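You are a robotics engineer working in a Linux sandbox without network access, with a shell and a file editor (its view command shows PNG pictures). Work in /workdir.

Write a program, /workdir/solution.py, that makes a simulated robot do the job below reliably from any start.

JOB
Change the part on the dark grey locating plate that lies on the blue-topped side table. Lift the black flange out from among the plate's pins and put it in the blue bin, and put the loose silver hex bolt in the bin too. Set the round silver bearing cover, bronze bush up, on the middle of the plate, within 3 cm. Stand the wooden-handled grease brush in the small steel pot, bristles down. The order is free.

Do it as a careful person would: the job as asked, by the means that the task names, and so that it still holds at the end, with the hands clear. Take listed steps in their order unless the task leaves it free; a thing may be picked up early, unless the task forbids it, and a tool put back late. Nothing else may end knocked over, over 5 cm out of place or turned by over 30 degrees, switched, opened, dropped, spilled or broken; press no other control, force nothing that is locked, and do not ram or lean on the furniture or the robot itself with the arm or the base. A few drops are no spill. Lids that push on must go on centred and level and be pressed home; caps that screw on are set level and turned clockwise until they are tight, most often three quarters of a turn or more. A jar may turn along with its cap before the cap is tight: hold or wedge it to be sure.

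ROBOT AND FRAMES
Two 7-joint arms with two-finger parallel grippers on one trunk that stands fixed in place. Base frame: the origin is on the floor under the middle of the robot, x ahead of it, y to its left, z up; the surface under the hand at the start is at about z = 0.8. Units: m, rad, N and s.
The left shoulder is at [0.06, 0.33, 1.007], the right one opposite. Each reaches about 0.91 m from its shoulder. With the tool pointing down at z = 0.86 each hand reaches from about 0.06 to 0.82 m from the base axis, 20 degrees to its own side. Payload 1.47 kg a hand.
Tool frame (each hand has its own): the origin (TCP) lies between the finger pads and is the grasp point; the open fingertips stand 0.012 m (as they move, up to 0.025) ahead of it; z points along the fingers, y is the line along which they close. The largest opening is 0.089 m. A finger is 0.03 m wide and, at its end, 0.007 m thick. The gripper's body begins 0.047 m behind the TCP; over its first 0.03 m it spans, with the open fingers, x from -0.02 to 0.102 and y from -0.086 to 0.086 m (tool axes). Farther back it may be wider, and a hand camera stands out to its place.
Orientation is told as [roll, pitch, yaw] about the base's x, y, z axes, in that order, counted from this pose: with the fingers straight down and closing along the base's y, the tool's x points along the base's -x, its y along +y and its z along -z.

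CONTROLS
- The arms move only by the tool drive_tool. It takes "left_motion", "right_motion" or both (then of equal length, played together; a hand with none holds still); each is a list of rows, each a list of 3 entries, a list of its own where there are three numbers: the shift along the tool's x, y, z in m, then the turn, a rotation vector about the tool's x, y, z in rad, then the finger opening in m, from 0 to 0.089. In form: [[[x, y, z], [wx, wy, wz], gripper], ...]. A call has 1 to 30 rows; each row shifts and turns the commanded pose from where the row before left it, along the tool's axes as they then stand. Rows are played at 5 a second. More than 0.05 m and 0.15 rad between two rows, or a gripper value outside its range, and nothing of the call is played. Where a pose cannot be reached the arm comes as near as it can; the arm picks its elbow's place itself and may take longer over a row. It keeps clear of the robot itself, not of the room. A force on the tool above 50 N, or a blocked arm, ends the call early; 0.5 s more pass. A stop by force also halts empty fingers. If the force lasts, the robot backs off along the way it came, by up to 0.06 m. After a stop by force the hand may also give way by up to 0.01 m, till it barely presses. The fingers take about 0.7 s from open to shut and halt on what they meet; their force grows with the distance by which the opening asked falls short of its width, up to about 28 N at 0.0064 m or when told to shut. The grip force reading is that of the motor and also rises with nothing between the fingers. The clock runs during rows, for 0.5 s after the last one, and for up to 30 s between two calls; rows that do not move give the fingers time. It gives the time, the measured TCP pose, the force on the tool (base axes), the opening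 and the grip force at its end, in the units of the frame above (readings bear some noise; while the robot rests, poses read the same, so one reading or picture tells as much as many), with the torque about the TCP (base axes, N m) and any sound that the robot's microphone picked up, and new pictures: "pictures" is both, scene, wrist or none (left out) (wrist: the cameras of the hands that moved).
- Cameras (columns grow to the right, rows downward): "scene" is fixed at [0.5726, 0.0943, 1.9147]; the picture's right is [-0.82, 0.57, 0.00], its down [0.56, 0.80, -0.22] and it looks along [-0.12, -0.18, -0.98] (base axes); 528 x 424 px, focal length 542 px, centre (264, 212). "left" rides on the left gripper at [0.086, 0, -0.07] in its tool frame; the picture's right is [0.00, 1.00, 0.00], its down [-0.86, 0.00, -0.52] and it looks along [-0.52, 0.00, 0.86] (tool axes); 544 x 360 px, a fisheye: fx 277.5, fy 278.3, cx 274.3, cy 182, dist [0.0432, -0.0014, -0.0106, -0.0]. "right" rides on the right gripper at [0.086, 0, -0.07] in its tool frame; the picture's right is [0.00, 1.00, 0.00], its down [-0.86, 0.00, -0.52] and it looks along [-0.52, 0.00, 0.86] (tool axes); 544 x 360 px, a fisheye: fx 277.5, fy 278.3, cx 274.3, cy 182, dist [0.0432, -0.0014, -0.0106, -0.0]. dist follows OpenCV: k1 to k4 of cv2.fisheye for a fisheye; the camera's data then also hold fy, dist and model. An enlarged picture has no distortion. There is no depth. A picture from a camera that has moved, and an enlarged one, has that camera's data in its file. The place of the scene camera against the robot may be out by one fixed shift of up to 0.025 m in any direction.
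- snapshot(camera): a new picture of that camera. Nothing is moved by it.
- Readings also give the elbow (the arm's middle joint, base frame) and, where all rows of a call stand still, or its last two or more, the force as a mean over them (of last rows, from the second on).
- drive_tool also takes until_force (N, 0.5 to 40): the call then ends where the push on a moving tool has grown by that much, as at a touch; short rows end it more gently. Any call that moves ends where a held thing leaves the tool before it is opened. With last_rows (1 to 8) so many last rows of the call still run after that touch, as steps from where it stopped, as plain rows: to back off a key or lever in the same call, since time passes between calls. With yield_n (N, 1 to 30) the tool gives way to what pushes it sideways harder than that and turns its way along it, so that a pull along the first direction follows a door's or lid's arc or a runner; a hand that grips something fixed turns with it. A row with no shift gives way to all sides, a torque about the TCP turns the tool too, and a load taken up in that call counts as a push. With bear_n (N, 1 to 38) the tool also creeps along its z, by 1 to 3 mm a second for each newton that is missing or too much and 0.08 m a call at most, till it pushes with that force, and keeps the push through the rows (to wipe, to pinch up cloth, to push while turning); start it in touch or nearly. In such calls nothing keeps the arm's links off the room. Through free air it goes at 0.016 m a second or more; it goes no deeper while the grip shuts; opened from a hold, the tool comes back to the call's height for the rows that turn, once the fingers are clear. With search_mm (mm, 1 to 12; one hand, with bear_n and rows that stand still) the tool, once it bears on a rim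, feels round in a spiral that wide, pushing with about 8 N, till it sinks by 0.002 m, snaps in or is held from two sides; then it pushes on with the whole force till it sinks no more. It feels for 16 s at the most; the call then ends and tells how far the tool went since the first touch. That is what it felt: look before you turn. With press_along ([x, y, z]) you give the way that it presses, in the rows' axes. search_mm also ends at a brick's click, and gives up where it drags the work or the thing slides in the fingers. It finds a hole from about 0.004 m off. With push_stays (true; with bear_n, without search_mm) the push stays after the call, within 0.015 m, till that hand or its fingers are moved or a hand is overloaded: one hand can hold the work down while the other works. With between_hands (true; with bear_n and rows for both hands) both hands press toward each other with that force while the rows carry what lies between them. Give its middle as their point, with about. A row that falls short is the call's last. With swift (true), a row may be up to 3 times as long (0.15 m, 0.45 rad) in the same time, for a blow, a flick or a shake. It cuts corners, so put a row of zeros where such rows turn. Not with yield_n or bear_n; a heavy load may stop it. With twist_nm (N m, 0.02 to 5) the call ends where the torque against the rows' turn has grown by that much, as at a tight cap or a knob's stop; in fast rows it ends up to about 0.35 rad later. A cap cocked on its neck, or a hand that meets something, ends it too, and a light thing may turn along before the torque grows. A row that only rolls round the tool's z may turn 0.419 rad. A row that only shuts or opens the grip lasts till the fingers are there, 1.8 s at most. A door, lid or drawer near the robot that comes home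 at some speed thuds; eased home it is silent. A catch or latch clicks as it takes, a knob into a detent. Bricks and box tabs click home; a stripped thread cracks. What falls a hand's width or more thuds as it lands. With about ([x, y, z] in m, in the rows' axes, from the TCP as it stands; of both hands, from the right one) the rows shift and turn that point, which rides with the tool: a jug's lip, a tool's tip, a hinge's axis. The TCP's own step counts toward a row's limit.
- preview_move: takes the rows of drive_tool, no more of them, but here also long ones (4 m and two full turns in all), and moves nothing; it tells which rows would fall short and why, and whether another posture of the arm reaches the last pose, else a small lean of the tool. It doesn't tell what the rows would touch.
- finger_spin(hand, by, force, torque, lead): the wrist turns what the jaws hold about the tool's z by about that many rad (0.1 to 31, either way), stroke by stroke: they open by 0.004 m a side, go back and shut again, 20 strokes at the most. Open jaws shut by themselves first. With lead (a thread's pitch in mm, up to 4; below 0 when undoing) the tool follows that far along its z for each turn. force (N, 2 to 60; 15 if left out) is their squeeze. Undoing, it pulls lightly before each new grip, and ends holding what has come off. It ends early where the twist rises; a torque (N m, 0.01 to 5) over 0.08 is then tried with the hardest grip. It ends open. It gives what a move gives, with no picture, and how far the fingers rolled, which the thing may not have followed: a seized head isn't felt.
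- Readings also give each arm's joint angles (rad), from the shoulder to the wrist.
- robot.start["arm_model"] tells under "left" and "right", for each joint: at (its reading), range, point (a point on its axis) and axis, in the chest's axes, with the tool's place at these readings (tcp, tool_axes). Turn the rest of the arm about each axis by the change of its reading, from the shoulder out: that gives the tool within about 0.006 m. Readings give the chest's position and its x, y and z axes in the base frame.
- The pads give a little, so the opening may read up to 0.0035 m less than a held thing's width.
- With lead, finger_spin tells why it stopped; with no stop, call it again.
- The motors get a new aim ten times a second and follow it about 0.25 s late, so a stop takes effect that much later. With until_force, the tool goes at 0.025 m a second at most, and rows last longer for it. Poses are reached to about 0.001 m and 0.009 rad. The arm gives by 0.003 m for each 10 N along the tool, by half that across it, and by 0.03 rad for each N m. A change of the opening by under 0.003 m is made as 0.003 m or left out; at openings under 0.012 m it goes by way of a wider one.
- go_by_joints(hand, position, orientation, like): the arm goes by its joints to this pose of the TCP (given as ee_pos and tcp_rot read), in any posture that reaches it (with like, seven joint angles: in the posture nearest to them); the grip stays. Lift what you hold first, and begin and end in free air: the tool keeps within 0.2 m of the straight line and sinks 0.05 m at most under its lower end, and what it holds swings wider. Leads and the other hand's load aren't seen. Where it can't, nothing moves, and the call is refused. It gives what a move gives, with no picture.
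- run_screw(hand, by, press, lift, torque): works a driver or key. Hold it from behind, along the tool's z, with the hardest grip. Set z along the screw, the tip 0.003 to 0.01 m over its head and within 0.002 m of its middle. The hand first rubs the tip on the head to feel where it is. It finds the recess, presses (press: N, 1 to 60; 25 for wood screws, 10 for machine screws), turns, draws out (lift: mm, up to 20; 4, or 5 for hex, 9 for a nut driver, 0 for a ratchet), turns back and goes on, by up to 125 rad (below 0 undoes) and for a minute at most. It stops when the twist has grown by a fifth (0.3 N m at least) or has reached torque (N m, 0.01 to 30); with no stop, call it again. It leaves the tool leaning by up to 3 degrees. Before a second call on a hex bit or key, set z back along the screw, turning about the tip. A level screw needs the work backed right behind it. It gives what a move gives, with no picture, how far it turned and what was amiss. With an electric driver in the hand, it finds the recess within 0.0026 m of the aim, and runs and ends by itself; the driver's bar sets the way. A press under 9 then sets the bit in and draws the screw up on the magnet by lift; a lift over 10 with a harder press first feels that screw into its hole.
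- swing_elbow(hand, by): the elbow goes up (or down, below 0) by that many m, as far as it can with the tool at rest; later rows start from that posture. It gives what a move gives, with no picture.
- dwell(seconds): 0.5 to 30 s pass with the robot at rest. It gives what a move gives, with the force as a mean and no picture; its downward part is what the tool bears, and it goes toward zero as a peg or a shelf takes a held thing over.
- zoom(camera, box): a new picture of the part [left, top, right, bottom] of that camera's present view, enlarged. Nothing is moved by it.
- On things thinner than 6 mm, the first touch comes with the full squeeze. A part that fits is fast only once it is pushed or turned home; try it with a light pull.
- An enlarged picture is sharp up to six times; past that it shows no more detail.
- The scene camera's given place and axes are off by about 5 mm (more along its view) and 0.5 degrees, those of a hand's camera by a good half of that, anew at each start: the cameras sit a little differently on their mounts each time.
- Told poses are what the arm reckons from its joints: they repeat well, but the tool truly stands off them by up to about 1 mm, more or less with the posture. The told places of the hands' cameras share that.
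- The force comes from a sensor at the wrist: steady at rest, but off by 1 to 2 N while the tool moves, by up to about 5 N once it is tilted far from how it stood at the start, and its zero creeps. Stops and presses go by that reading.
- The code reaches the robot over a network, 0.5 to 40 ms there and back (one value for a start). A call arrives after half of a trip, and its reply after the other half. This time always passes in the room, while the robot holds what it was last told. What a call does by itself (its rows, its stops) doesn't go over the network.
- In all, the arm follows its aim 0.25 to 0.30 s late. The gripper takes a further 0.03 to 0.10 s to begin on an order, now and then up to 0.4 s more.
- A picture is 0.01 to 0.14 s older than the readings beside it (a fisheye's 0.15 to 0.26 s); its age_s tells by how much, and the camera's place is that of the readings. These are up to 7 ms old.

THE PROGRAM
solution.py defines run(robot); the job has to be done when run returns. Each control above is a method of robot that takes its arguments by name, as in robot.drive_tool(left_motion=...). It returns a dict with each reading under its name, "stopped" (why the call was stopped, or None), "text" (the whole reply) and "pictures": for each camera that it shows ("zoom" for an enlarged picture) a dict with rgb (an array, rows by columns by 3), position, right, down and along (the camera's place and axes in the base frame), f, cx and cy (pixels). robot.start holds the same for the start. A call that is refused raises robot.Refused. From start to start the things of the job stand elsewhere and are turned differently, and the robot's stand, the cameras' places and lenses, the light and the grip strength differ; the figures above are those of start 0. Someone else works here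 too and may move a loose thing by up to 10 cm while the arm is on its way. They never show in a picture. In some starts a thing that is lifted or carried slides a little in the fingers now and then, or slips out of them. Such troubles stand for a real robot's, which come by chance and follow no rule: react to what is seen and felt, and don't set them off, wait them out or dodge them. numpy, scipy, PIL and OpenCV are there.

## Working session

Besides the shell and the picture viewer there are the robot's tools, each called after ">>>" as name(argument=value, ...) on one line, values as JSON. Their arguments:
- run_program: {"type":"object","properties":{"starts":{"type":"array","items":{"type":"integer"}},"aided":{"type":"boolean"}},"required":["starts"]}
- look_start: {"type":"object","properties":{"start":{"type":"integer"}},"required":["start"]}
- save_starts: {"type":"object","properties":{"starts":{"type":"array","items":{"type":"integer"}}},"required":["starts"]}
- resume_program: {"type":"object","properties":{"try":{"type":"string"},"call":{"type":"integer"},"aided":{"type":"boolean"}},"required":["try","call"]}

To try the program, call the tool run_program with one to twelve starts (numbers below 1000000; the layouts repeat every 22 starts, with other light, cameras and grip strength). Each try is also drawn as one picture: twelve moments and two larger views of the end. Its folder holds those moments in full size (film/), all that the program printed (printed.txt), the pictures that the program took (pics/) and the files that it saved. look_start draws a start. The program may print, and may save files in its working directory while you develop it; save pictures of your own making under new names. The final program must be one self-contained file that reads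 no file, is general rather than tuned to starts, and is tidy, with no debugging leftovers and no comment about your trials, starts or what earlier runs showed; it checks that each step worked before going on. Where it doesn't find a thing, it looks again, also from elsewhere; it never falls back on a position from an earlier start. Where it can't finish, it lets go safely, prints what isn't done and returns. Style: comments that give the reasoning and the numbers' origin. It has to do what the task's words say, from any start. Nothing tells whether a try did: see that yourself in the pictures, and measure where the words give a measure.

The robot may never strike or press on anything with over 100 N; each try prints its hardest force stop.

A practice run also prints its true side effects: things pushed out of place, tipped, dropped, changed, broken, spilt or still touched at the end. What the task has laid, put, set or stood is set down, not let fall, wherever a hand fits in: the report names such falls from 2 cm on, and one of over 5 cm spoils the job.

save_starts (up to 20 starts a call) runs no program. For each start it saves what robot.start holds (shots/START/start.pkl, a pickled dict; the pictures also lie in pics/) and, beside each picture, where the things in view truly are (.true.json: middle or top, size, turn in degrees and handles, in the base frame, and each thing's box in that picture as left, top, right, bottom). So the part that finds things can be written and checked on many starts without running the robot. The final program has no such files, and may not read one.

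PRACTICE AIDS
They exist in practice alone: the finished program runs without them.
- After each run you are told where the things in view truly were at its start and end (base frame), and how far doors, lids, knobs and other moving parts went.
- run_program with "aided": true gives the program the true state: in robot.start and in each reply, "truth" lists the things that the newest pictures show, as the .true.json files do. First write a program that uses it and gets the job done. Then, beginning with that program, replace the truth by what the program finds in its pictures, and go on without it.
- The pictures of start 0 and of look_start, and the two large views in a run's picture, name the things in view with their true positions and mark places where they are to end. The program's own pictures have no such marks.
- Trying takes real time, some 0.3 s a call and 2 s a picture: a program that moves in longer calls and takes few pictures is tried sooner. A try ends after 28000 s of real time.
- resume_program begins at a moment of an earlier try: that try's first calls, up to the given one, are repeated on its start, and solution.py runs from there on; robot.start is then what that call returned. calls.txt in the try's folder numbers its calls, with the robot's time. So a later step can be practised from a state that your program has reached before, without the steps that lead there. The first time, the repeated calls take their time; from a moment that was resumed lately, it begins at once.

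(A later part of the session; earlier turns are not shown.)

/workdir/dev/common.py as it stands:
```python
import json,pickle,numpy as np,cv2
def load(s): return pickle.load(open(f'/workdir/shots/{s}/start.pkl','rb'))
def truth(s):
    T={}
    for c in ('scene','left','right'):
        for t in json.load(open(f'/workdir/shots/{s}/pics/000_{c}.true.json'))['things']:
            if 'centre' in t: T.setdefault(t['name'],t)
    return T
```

View /workdir/view/sc0.png

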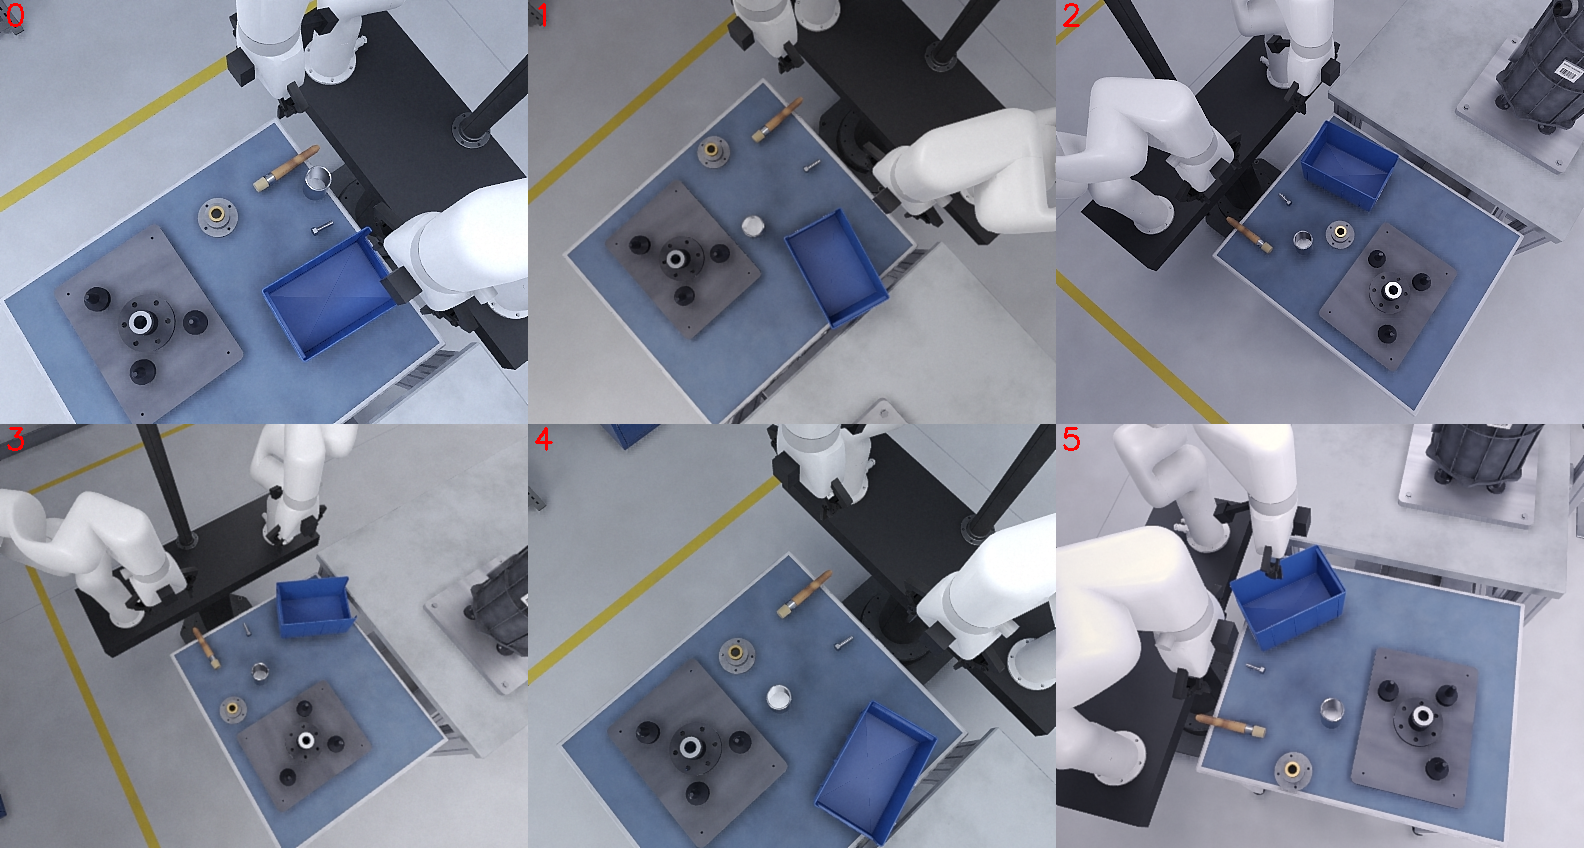

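View /workdir/view/sc1.png

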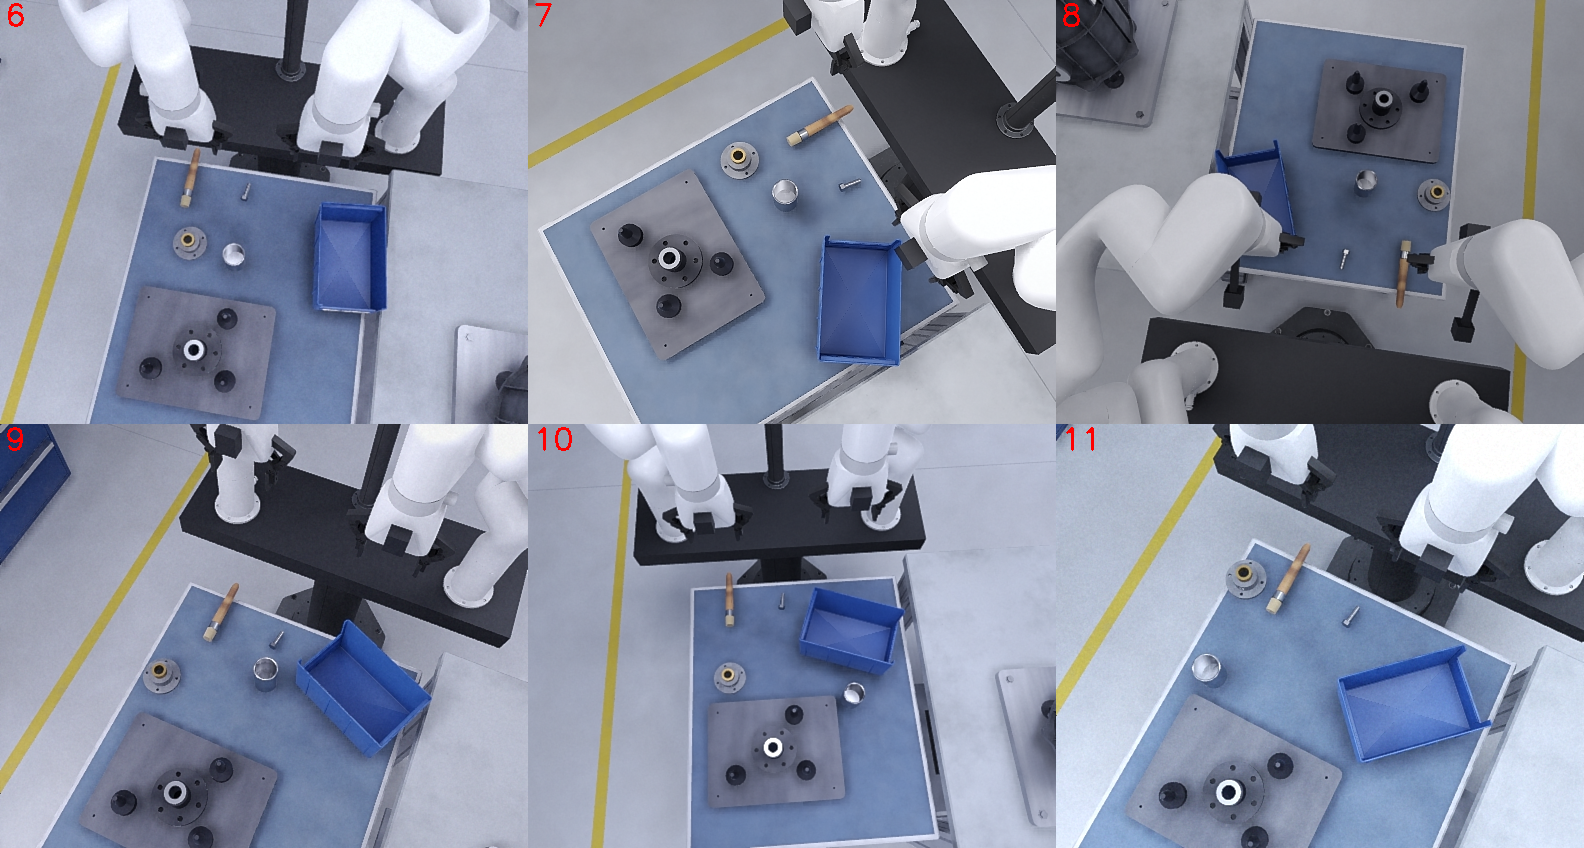

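View /workdir/view/sc2.png

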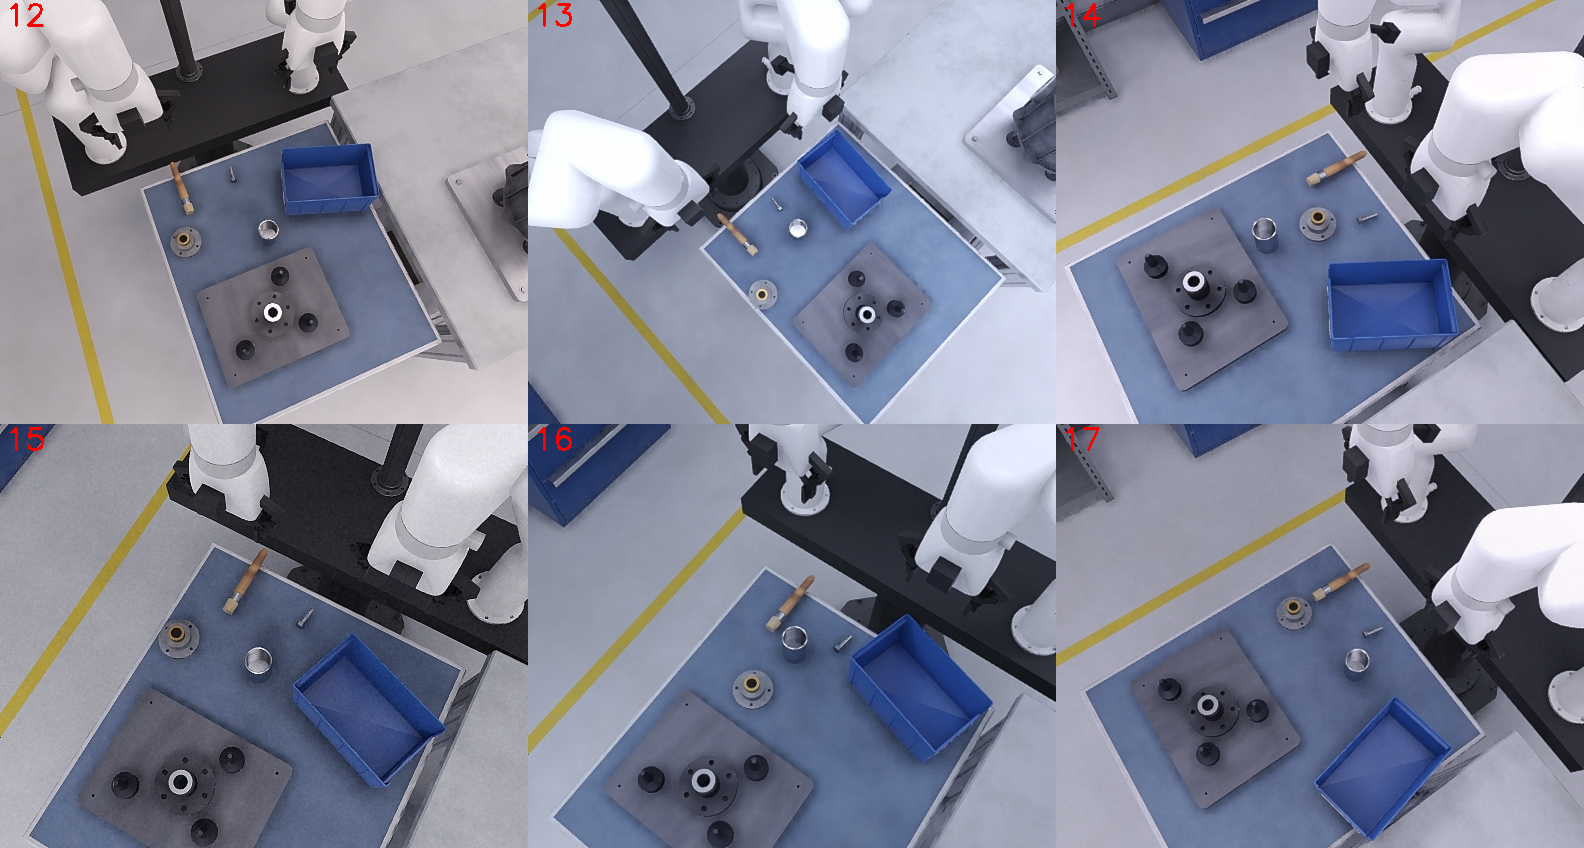

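View /workdir/view/sc3.png

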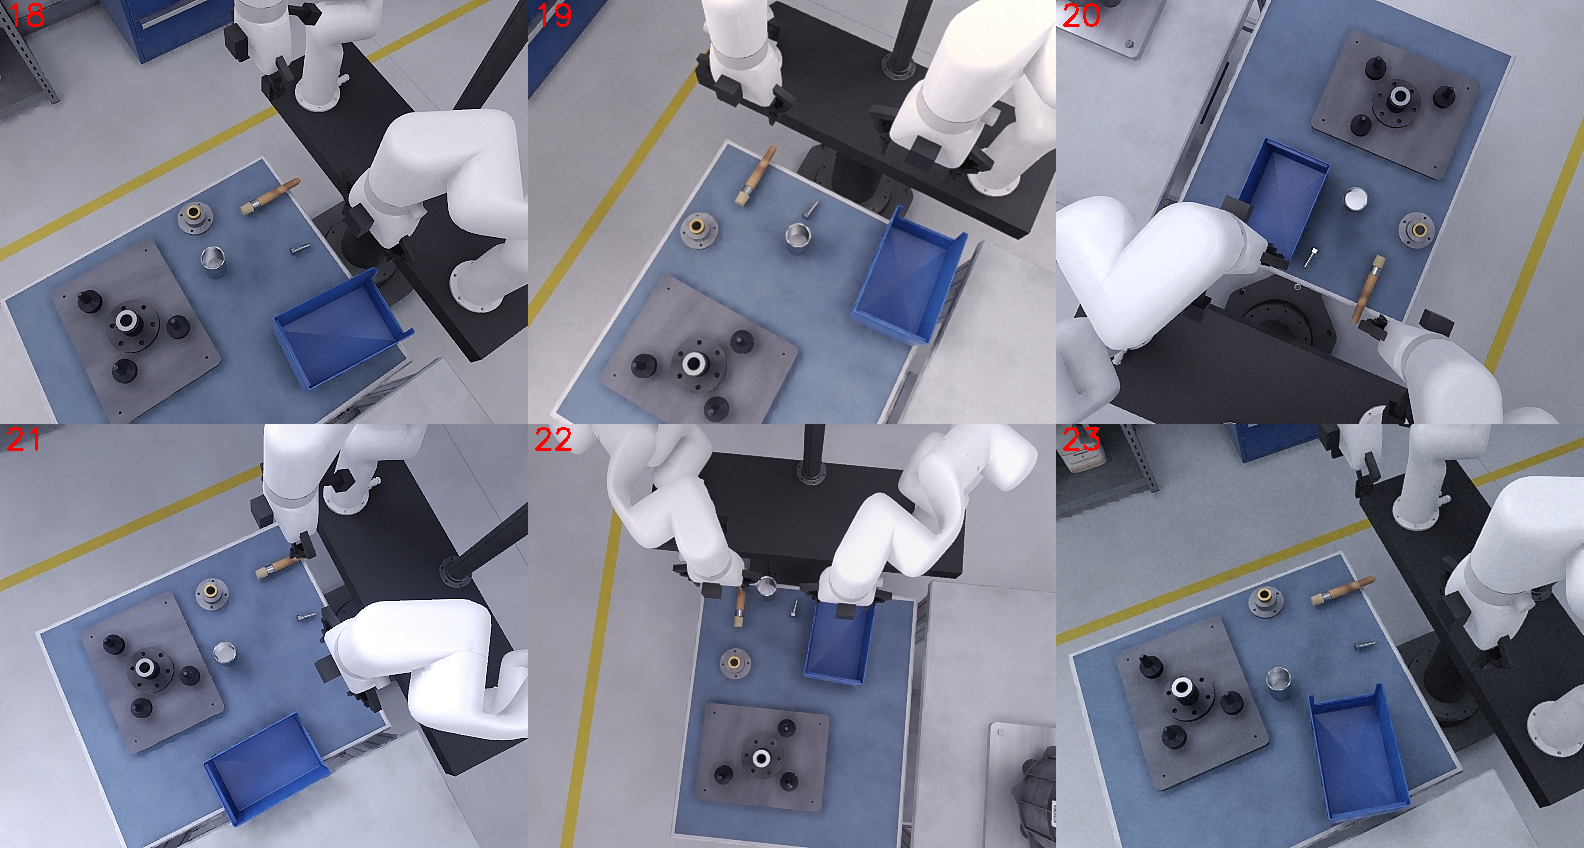

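```bash
cd /workdir; cat > solution.py <<'E'
import numpy as np, pickle, time
from scipy.spatial.transform import Rotation as Rot
R0=np.diag([-1.,1,-1])
def rpy(r): return Rot.from_euler('xyz',r).as_matrix()@R0
class A:
    def __init__(s,robot): s.r=robot; s.s=robot.start; s.g={'left':.089,'right':.089}
    def pose(s,h): return np.array(s.s[h+'_ee_pos']),rpy(s.s[h+'_tcp_rot'])
    def rows(s,h,p,R,step=.04):
        p0,Ra=s.pose(h); w=Rot.from_matrix(Ra.T@R).as_rotvec(); d=np.array(p)-p0
        n=int(max(1,np.ceil(np.linalg.norm(d)/step),np.ceil(np.linalg.norm(w)/.14)))
        out=[]
        for i in range(n):
            Ri=Ra@Rot.from_rotvec(w*i/n).as_matrix()
            out.append([list(Ri.T@d/n),list(w/n),s.g[h]])
        return out
    def go(s,h,p,R,**k):
        s.s=s.r.drive_tool(**{h+'_motion':s.rows(h,p,R)},**k)
        print(h,p,'->',s.s[h+'_ee_pos'],s.s[h+'_tcp_rot'],s.s[h+'_joint angles'],s.s['stopped'],s.s['time_s'])
        return s.s
def run(robot):
    a=A(robot)
    print([k for k in dir(robot)])
    z=robot.zoom(camera='scene',box=[40,200,260,424]); print(z['text'], z.keys(), {k:(v if k!='rgb' else v.shape) for k,v in z['pictures']['zoom'].items()})
    z=robot.zoom(camera='scene',box=[190,130,350,250])
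    z=robot.zoom(camera='scene',box=[250,215,410,365])
    r=a.go('right',[.34,-.1,.98],rpy([0,0,0]),pictures='wrist'); print(r['text'], r.keys())
    z=robot.zoom(camera='right',box=[122,40,422,260]); print(z['text'], {k:(v if k!='rgb' else v.shape) for k,v in z['pictures']['zoom'].items()})
    r=a.go('right',[.45,-.17,.90],rpy([0,-.4,0.2]),pictures='wrist')
    z=robot.zoom(camera='right',box=[122,100,422,340])
    r=a.go('right',[.63,-.1,.93],rpy([0,-.6,0.35]),pictures='both')
    z=robot.zoom(camera='right',box=[122,100,422,340])
    pv=robot.preview_move(right_motion=a.rows('right',[.83,-.1,.87],rpy([0,0,0.3]))); print(pv)
    r=a.go('right',[.45,-.1,1.1],rpy([0,0,0]))
    r=a.go('left',[.4,.15,1.03],rpy([0,0,0]),pictures='wrist')
    r=a.go('left',[.45,.2,1.15],rpy([-1.3,0,0]),pictures='both')
    r=a.go('right',[.45,-.1,1.1],rpy([0,0,-1.57]))
    robot.snapshot(camera='left')
    z=robot.zoom(camera='left',box=[100,60,460,360])
    a.g['right']=.05
    r=a.go('right',[.45,-.1,1.1],rpy([0,0,-1.57]))
    robot.dwell(seconds=1)
    z=robot.zoom(camera='left',box=[100,60,460,360])
    r=a.go('right',[.45,-.1,1.1],rpy([0,0,-3.1]),pictures='scene')
    z=robot.zoom(camera='left',box=[100,60,460,360])
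E
```

```text
(no output)
```

>>> run_program(starts=[0], aided=true)

```text
start 0: the program ran to its end; ended at 20 s after 21 calls; force stops 0; side effects: none; picture: runs/003_start0/film.png
truly, at the start (base frame, m): dark drive flange middle [0.73, -0.05, 0.846], turned -90.0 degrees; parts bin middle [0.401, 0.117, 0.862], turned -94.0 degrees; hex bolt middle [0.326, -0.007, 0.807], turned -90.0 degrees; bearing cover middle [0.494, -0.15, 0.815], turned 99.0 degrees; dark locating plate middle [0.73, -0.05, 0.846], turned -90.0 degrees; grease brush middle [0.31, -0.155, 0.811], turned -90.0 degrees; brush pot top [0.289, -0.085, 0.804], turned 129.0 degrees; brush pot middle [0.289, -0.085, 0.84], turned 129.0 degrees; bronze bush of cover one middle [0.494, -0.15, 0.834], slid to 0.0 (shut 0.0, open 0.014)
truly, at the end (base frame, m): dark drive flange middle [0.73, -0.05, 0.846], turned -90.0 degrees; parts bin middle [0.401, 0.117, 0.862], turned -94.0 degrees; hex bolt middle [0.326, -0.007, 0.807], turned -90.0 degrees; bearing cover middle [0.494, -0.15, 0.815], turned 99.0 degrees; dark locating plate middle [0.73, -0.05, 0.846], turned -90.0 degrees; grease brush middle [0.31, -0.155, 0.811], turned -90.0 degrees; brush pot top [0.289, -0.085, 0.804], turned 129.0 degrees; bronze bush of cover one middle [0.494, -0.15, 0.834], slid to 0.0 (shut 0.0, open 0.014); brush pot middle [0.289, -0.085, 0.84], turned 129.0 degrees
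truly, parts that move: bronze bush of cover one slides from 0 (shut) to 14 (open) mm: 0 at the start, 0 to 0 on the way, 0 at the end
99, 0.9315] [-0.002, -0.606, 0.356] [0.44, 0.227, -0.059, 2.138, -0.037, 0.173, -3.075] None 5.3
{'stopped': None, 'text': 'right hand would fall short: row 5, 6 (row 5: joint 7 at its end (1 is at the shoulder); short by 0.02 m and 0.052 rad; no clear posture reaches the last pose from here)', 'right hand would fall short': 'row 5, 6 (row 5: joint 7 at its end (1 is at the shoulder); short by 0.02 m and 0.052 rad; no clear posture reaches the last pose from here)', 'truth': [{'name': 'dark drive flange', 'centre': [0.73, -0.05, 0.846], 'size': [0.112, 0.11, 0.065], 'yaw': -90.0, 'tilt': 0, 'foot_top_z': [0.814, 0.879]}, {'name': 'parts bin', 'centre': [0.401, 0.117, 0.862], 'size': [0.15, 0.235, 0.125], 'yaw': -94.0, 'tilt': 0, 'foot_top_z': [0.8, 0.925], 'handles': [[0.287, 0.126, 0.865]]}, {'name': 'hex bolt', 'centre': [0.326, -0.007, 0.807], 'size': [0.019, 0.016, 0.048], 'yaw': -90.0, 'tilt': 95, 'foot_top_z': [0.793, 0.821]}, {'name': 'bearing cover', 'centre': [0.494, -0.15, 0.815], 'size': [0.084, 0.083, 0.03], 'yaw': 99.0, 'tilt': 0, 'foot_top_z': [0.8, 0.83]}, {'name': 'dark locating plate', 'centre': [0.73, -0.05, 0.846], 'size': [0.33, 0.25, 0.092], 'yaw': -90.0, 'tilt': 0, 'foot_top_z': [0.8, 0.892]}, {'name': 'grease brush', 'centre': [0.31, -0.155, 0.811], 'size': [0.024, 0.024, 0.165], 'yaw': -90.0, 'tilt': 92, 'foot_top_z': [0.796, 0.826]}, {'name': 'bronze bush of cover one', 'centre': [0.494, -0.15, 0.834], 'moves': 'slides', 'axis': [0.0, 0.0, -1.0], 'now': 0.0, 'shut_open': [0.0, 0.014]}, {'name': 'brush pot', 'centre': [0.289, -0.085, 0.84], 'size': [0.052, 0.052, 0.08], 'yaw': 129.0, 'tilt': 0, 'foot_top_z': [0.8,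 0.88]}], 'pictures': {}}
right [0.45, -0.1, 1.1] -> [0.4491, -0.0996, 1.0995] [0.004, -0.004, -0.002] [0.548, -0.089, -0.014, 1.761, 0.0, 1.466, -2.604] None 7.4
left [0.4, 0.15, 1.03] -> [0.3991, 0.1502, 1.0308] [0.0, 0.002, 0.002] [0.815, -0.335, -0.283, 2.18, -0.094, 1.286, -2.567] None 9.1
left [0.45, 0.2, 1.15] -> [0.4499, 0.1986, 1.1491] [-1.299, -0.002, -0.009] [1.333, -1.0, -1.14, 2.257, 0.422, 1.03, -3.06] None 11.7
right [0.45, -0.1, 1.1] -> [0.45, -0.0996, 1.1002] [0.002, -0.002, -1.574] [0.48, -0.082, 0.052, 1.751, 0.002, 1.473, -1.035] None 14.7
right [0.45, -0.1, 1.1] -> [0.4499, -0.1008, 1.1003] [-0.002, 0.0, -1.567] [0.478, -0.082, 0.049, 1.751, 0.005, 1.475, -1.047] None 15.5
right [0.45, -0.1, 1.1] -> [0.4505, -0.0992, 1.1] [-0.002, -0.002, -3.1] [0.415, -0.08, 0.112, 1.749, 0.01, 1.473, 0.483] None 19.8
```

```bash
cd /workdir/runs/003_start0; ls . pics film; cut -c1-900 printed.txt | head -50; cat calls.txt | cut -c1-200 | head -8; cd pics; python3 -c "
import cv2,glob,numpy as np
fs=sorted(glob.glob('*.png'))
for f in fs: print(f,cv2.imread(f).shape)
"
```

```text
.:
calls.txt
film
film.png
pics
printed.txt
solution.py

film:
00_0s.png
01_0s.png
02_5s.png
03_5s.png
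04_12s.png
05_12s.png
06_17s.png
07_17s.png
08_20s.png
09_20s.png
10_20s.png
11_20s.png

pics:
000_left.json
000_left.png
000_right.json
000_right.png
000_scene.json
000_scene.png
001_zoom.json
001_zoom.png
002_zoom.json
002_zoom.png
003_zoom.json
003_zoom.png
004_right.json
004_right.png
005_zoom.json
005_zoom.png
006_right.json
006_right.png
007_zoom.json
007_zoom.png
008_right.json
008_right.png
008_scene.json
008_scene.png
009_zoom.json
009_zoom.png
012_left.json
012_left.png
013_left.json
013_left.png
013_scene.json
013_scene.png
015_left.json
015_left.png
016_zoom.json
016_zoom.png
020_zoom.json
020_zoom.png
021_scene.json
021_scene.png
022_zoom.json
022_zoom.png
['Refused', '__class__', '__delattr__', '__dict__', '__dir__', '__doc__', '__eq__', '__firstlineno__', '__format__', '__ge__', '__getattr__', '__getattribute__', '__getstate__', '__gt__', '__hash__', '__init__', '__init_subclass__', '__le__', '__lt__', '__module__', '__ne__', '__new__', '__reduce__', '__reduce_ex__', '__repr__', '__setattr__', '__sizeof__', '__static_attributes__', '__str__', '__subclasshook__', '__weakref__', '_answer', '_n', 'start']
1.89 times; it has an f, cx and cy of its own dict_keys(['stopped', 'text', '1.89 times; it has an f, cx and cy of its own', 'truth', 'pictures']) {'position': array([0.5726, 0.0943, 1.9147]), 'right': array([-0.8223,  0.569 ,  0.    ]), 'down': array([ 0.5555,  0.8027, -0.217 ]), 'along': array([-0.1235, -0.1784, -0.9762]), 'f': 1025.4, 'cx': 479.8, 'cy': 22.7, 'age_s': 0.127, 'rgb': (424, 528, 3)}
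right [0.34, -0.1, 0.98] -> [0.3404, -0.1006, 0.98] [-0.003, 0.002, -0.002] [1.196, -0.412, -0.45, 2.365, -0.192, 1.162, -2.285] None 1.9
time_s: 1.9
left_ee_pos: [0.3643, 0.143, 1.2452]
left_tcp_rot: [-0.002, 0.0, 0.0]
left_force: [0.0, -0.2, -0.1]
left_moment: [0.03, 0.0, 0.0]
left_width: 0.0888
left_grip_force: 0.0
left_joint angles: [0.864, -0.239, -0.239, 1.459, -0.059, 1.915, -2.531]
left_elbow: [0.0569, 0.3529, 1.3039]
right_ee_pos: [0.3404, -0.1006, 0.98]
right_tcp_rot: [-0.003, 0.002, -0.002]
right_force: [-0.1, 0.2, 0.1]
right_moment: [-0.01, -0.01, 0.01]
right_width: 0.0888
right_grip_force: 0.1
right_joint angles: [1.196, -0.412, -0.45, 2.365, -0.192, 1.162, -2.285]
right_elbow: [0.054, -0.407, 1.2938]
right joints allow a turn about the tool's z of: [6.283, -1.571]
chest position: [-0.0001, -0.0001, 1.007]
chest axes: [[1.0, 0.0, 0.0], [0.0, 1.0, 0.0001], [0.0, -0.0001, 1.0]] dict_keys(['stopped', 'text', 'time_s', 'left_ee_pos', 'left_tcp_rot', 'left_force', 'left_moment', 'left_width', 'left_grip_force', 'left_joint angles', 'left_elbow', 'right_ee_pos', 'right_tcp_rot', 'right_force', 'right_moment', 'right_width', 'right_grip_force', 'right_joint angles', 'right_elbow', "right joints allow a turn about the tool's z of", 'chest position', 'chest axes', 'truth', 'pictures'])
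1.51 times; it has an f, cx and cy of its own {'position': array([ 0.2541, -0.0995,  1.0498]), 'right': array([ 0.0023,  1.    , -0.0039]), 'down': array([0.8564, 0.    , 0.5163]), 'along': array([ 0.5163, -0.0046, -0.8564]), 'f': 419.5, 'cx': 276.9, 'cy': 334.3, 'age_s': 0.197, 'rgb': (544, 544, 3)}
right [0.45, -0.17, 0.9] -> [0.45, -0.1691, 0.8998] [0.002, -0.396, 0.199] [1.018, -0.323, -0.654, 2.648, -0.641, 0.428, -2.447] None 3.5
right [0.63, -0.1, 0.93] -> [0.6308, -0.0999, 0.9315] [-0.002, -0.606, 0.356] [0.44, 0.227, -0.059, 2.138, -0.037, 0.173, -3.075] None 5.3
{'stopped': None, 'text': 'right hand would fall short: row 5, 6 (row 5: joint 7 at its end (1 is at the shoulder); short by 0.02 m and 0.052 rad; no clear posture reaches the last pose from here)', 'right hand would fall short': 'row 5, 6 (row 5: joint 7 at its end (1 is at the shoulder); short by 0.02 m and 0.052 rad; no clear posture reaches the last pose from here)', 'truth': [{'name': 'dark drive flange', 'centre': [0.73, -0.05, 0.846], 'size': [0.112, 0.11, 0.065], 'yaw': -90.0, 'tilt': 0, 'foot_top_z': [0.814, 0.879]}, {'name': 'parts bin', 'centre': [0.401, 0.117, 0.862], 'size': [0.15, 0.235, 0.125], 'yaw': -94.0, 'tilt': 0, 'foot_top_z': [0.8, 0.925], 'handles': [[0.287, 0.126, 0.865]]}, {'name': 'hex bolt', 'centre': [0.326, -0.007, 0.807], 'size': [0.019, 0.016, 0.048], 'yaw': -90.0, 'tilt': 95, 'foot_top_z': [0.793, 0.821]}, {'name': 'bearing cover', 'centre': [0.494, -0.15,
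right [0.45, -0.1, 1.1] -> [0.4491, -0.0996, 1.0995] [0.004, -0.004, -0.002] [0.548, -0.089, -0.014, 1.761, 0.0, 1.466, -2.604] None 7.4
left [0.4, 0.15, 1.03] -> [0.3991, 0.1502, 1.0308] [0.0, 0.002, 0.002] [0.815, -0.335, -0.283, 2.18, -0.094, 1.286, -2.567] None 9.1
left [0.45, 0.2, 1.15] -> [0.4499, 0.1986, 1.1491] [-1.299, -0.002, -0.009] [1.333, -1.0, -1.14, 2.257, 0.422, 1.03, -3.06] None 11.7
right [0.45, -0.1, 1.1] -> [0.45, -0.0996, 1.1002] [0.002, -0.002, -1.574] [0.48, -0.082, 0.052, 1.751, 0.002, 1.473, -1.035] None 14.7
right [0.45, -0.1, 1.1] -> [0.4499, -0.1008, 1.1003] [-0.002, 0.0, -1.567] [0.478, -0.082, 0.049, 1.751, 0.005, 1.475, -1.047] None 15.5
right [0.45, -0.1, 1.1] -> [0.4505, -0.0992, 1.1] [-0.002, -0.002, -3.1] [0.415, -0.08, 0.112, 1.749, 0.01, 1.473, 0.483] None 19.8
1 0.1 s zoom
2 0.1 s zoom
3 0.1 s zoom
4 1.9 s drive_tool
5 1.9 s zoom
6 3.5 s drive_tool
7 3.5 s zoom
8 5.3 s drive_tool
000_left.png (360, 544, 3)
000_right.png (360, 544, 3)
000_scene.png (424, 528, 3)
001_zoom.png (424, 528, 3)
002_zoom.png (424, 528, 3)
003_zoom.png (424, 528, 3)
004_right.png (360, 544, 3)
005_zoom.png (544, 544, 3)
006_right.png (360, 544, 3)
007_zoom.png (544, 544, 3)
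008_right.png (360, 544, 3)
008_scene.png (424, 528, 3)
009_zoom.png (544, 544, 3)
012_left.png (360, 544, 3)
013_left.png (360, 544, 3)
013_scene.png (424, 528, 3)
015_left.png (360, 544, 3)
016_zoom.png (544, 544, 3)
020_zoom.png (544, 544, 3)
021_scene.png (424, 528, 3)
022_zoom.png (544, 544, 3)
```

```bash
cd /workdir; cat > dev/grid.py <<'E'
import sys,cv2,numpy as np,os
def grid(fs,out,cols=3,w=None):
    ims=[cv2.imread(f) if isinstance(f,str) else f for f in fs]
    if w: ims=[cv2.resize(i,(w,int(i.shape[0]*w/i.shape[1])),interpolation=cv2.INTER_AREA) for i in ims]
    for i,f in zip(ims,fs):
        if isinstance(f,str): cv2.putText(i,os.path.basename(f)[:-4],(3,14),0,.5,(0,0,255),1)
    W=max(i.shape[1] for i in ims); rows=[]
    for k in range(0,len(ims),cols):
        r=ims[k:k+cols]; H=max(i.shape[0] for i in r); g=np.zeros((H,W*cols,3),np.uint8)
        for j,i in enumerate(r): g[:i.shape[0],j*W:j*W+i.shape[1]]=i
        rows.append(g)
    cv2.imwrite(out,np.vstack(rows))
if __name__=='__main__':
    grid(sys.argv[3:],'/workdir/view/g.png',int(sys.argv[1]),int(sys.argv[2]))
E
cd runs/003_start0/pics; python3 /workdir/dev/grid.py 3 0 001_zoom.png 002_zoom.png 003_zoom.png 005_zoom.png 007_zoom.png 009_zoom.png 004_right.png 006_right.png 008_right.png; cp /workdir/view/g.png /workdir/view/g1.png;  python3 /workdir/dev/grid.py 3 0 012_left.png 013_left.png 015_left.png 016_zoom.png 020_zoom.png 022_zoom.png
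```

```text
(no output)
```

View /workdir/view/g1.png

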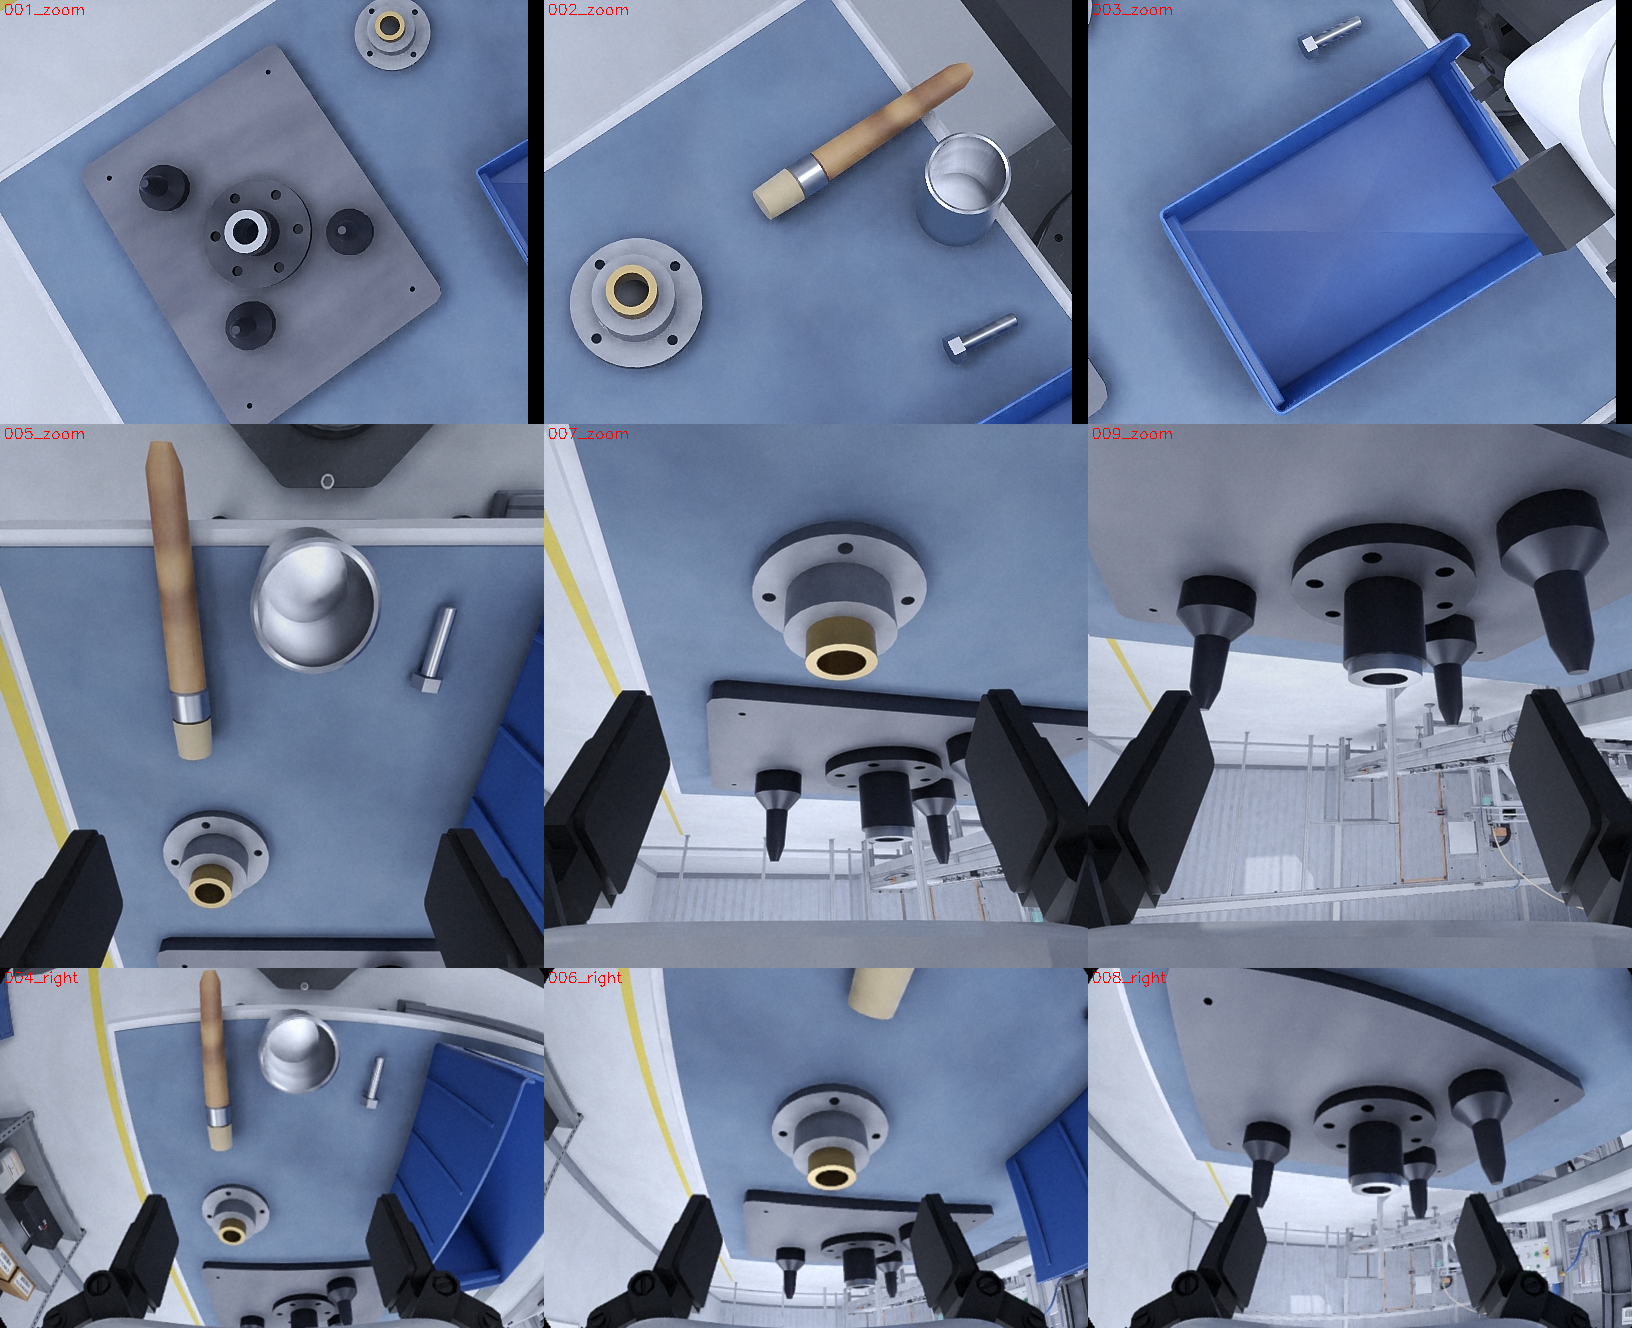

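View /workdir/view/g.png

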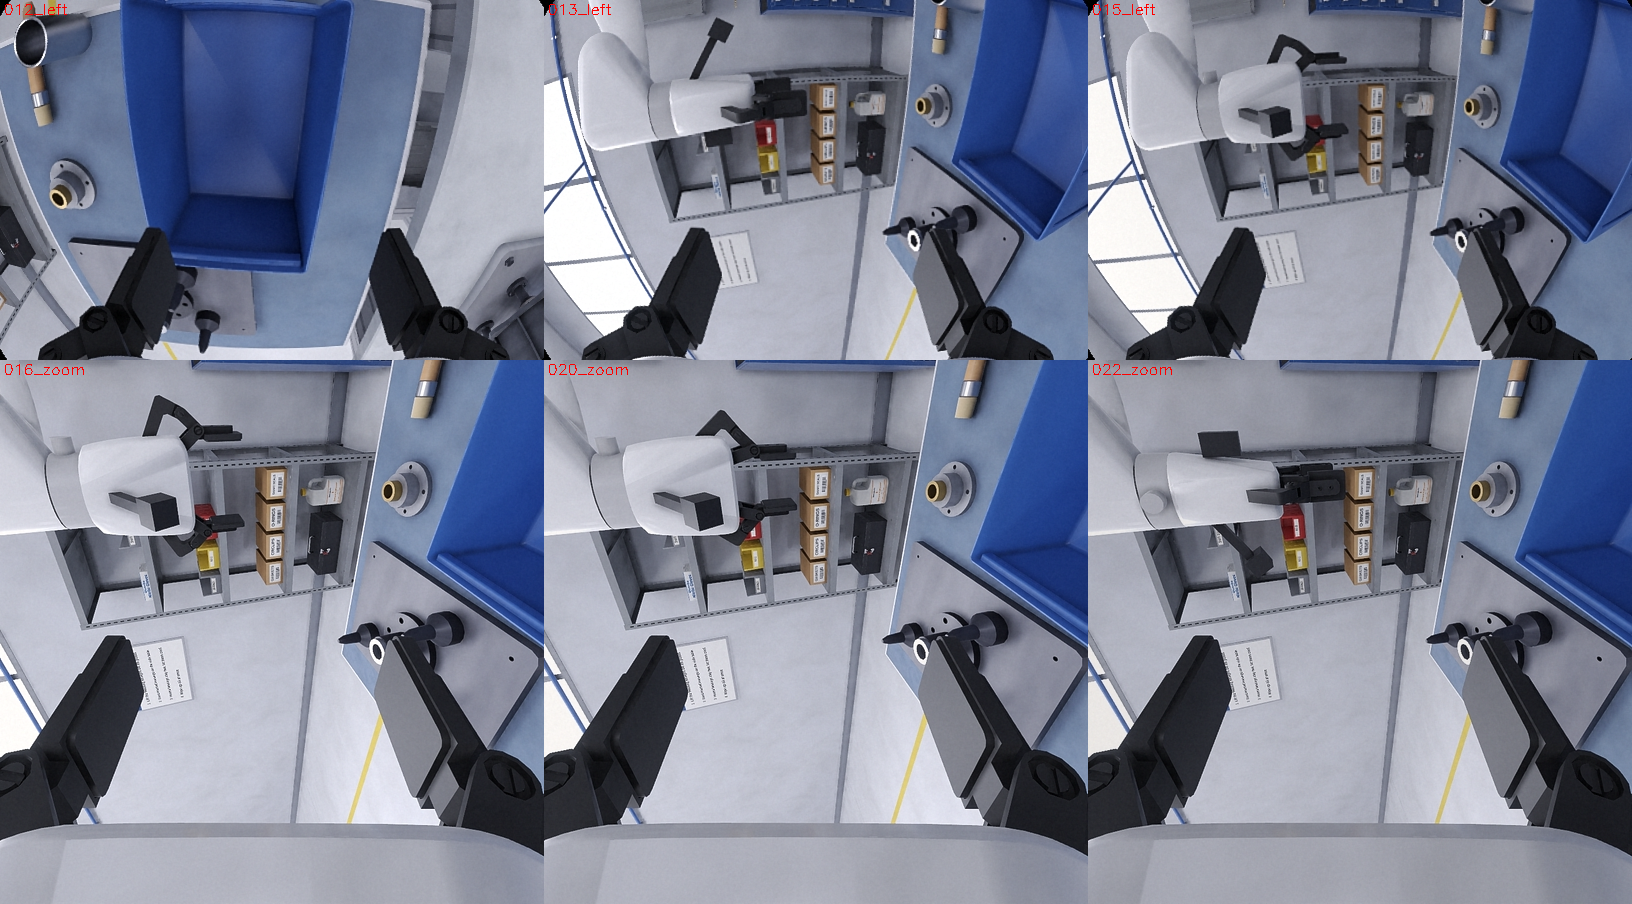

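View /workdir/runs/003_start0/film.png

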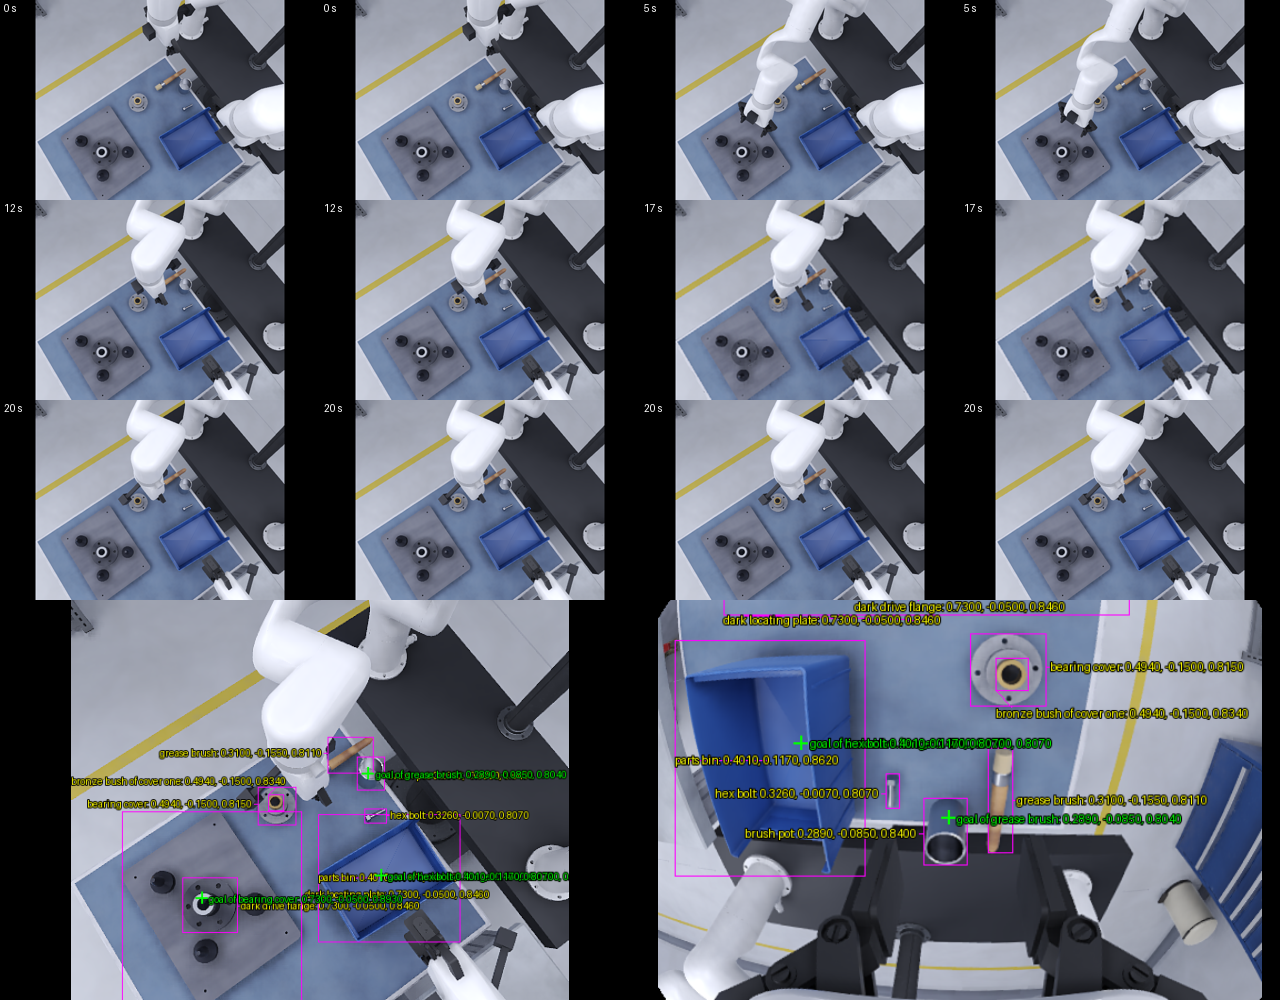

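```bash
cd /workdir/dev; cat >> common.py <<'E'
from scipy.spatial.transform import Rotation as Rot
R0=np.diag([-1.,1,-1])
def rpy(r): return Rot.from_euler('xyz',r).as_matrix()@R0
def pic(path):
    d=json.load(open(path+'.json')); d={k:(np.array(v) if isinstance(v,list) else v) for k,v in d.items()}
    d['rgb']=cv2.imread(path+'.png')[...,::-1].copy(); return d
def proj(c,P):
    P=np.asarray(P,float)-c['position']; x=P@c['right']; y=P@c['down']; z=P@c['along']
    if c.get('model')=='fisheye':
        r=np.hypot(x,y)+1e-12; t=np.arctan2(r,z); k=c['dist']; td=t*(1+k[0]*t**2+k[1]*t**4+k[2]*t**6+k[3]*t**8)
        return np.stack([c['cx']+c['f']*td*x/r,c['cy']+c['fy']*td*y/r],-1)
    return np.stack([c['cx']+c['f']*x/z,c['cy']+c['f']*y/z],-1)
def ray(c,u,v):
    x=(u-c['cx'])/c['f']; y=(v-c['cy'])/c.get('fy',c['f'])
    if c.get('model')=='fisheye':
        td=np.hypot(x,y); t=td; k=c['dist']
        for _ in range(20): t=td/(1+k[0]*t**2+k[1]*t**4+k[2]*t**6)
        s=np.tan(t)/td; x*=s;y*=s
    return c['right']*x+c['down']*y+c['along']
def onz(c,u,v,z):
    d=ray(c,u,v); return c['position']+d*(z-c['position'][2])/d[2]
def circ(x,y,z,r,n=90):
    a=np.linspace(0,2*np.pi,n); return np.c_[x+r*np.cos(a),y+r*np.sin(a),np.full(n,z)]
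def overlay(c,curves,S=2,col=(0,255,0)):
    im=cv2.resize(c['rgb'][...,::-1],None,fx=S,fy=S,interpolation=cv2.INTER_CUBIC)
    for P in curves:
        uv=proj(c,P)*S-.5
        cv2.polylines(im,[np.round(np.clip(uv,-1e4,1e4)*16).astype(np.int32)],False,col,1,cv2.LINE_AA,4)
    return im
E
cat > m1.py <<'E'
from common import *
from grid import grid
D='../runs/003_start0/pics/'
c1,c2,c3,c5,c7,c9=[pic(D+f'00{i}_zoom') for i in (1,2,3,5,7,9)]
np.set_printoptions(precision=4,suppress=True)
H=np.array([onz(c1,u+.5,v+.5,.814) for u,v in [(268,72),(109,178),(249,406),(412,289)]]); m=H.mean(0); print(m,H-m)
for u,v in [(147,184),(341,230),(234,329)]: print('pin',onz(c1,u+.5,v+.5,.892)-m)
print('hub',onz(c1,246,231.5,.879)-m)
for u,v,z in [(1160,214,.925),(1280,413,.925),(1464,33,.925),(1184,232,.803),(1432,80,.803),(1283,375,.803)]:
    p=onz(c3,u-1088,v,z)-(m-[.73,-.05,.814])-[.401,.117,0]; print('bin',Rot.from_euler('z',94,degrees=True).apply(p))
fl=[circ(.73,-.05,z,r) for z,r in [(.814,.056),(.826,.056),(.826,.021),(.87,.021),(.879,.02),(.879,.011)]]
for px,py in [(.033,-.097),(-.055,.06),(.07,.06)]:
    fl+=[circ(.73+px,-.05+py,z,r) for z,r in [(.814,.025),(.83,.025),(.845,.011),(.875,.009),(.892,.004)]]
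cv=[circ(.494,-.15,z,r) for z,r in [(.8,.042),(.808,.042),(.808,.025),(.83,.025),(.83,.015),(.844,.015),(.844,.01)]]
pot=[circ(.289,-.085,z,r) for z,r in [(.8,.026),(.88,.026),(.88,.023)]]
grid([overlay(c9,fl,3)[130:950],overlay(c7,cv,3)[230:830,500:1300]],'../view/g.png',1)
E
python3 m1.py
```

```text
[ 0.7533 -0.052   0.814 ] [[-0.0993 -0.14    0.    ]
 [ 0.1006 -0.1393  0.    ]
 [ 0.0995  0.1403  0.    ]
 [-0.1007  0.139   0.    ]]
pin [ 0.0528 -0.0927  0.078 ]
pin [-0.0804  0.0536  0.078 ]
pin [0.0545 0.0733 0.078 ]
hub [-0.0009 -0.0005  0.065 ]
bin [0.0755 0.1147 0.925 ]
bin [-0.0687  0.1131  0.925 ]
bin [ 0.0751 -0.1176  0.925 ]
bin [0.0637 0.1021 0.803 ]
bin [ 0.0656 -0.1111  0.803 ]
bin [-0.0575  0.0933  0.803 ]
```

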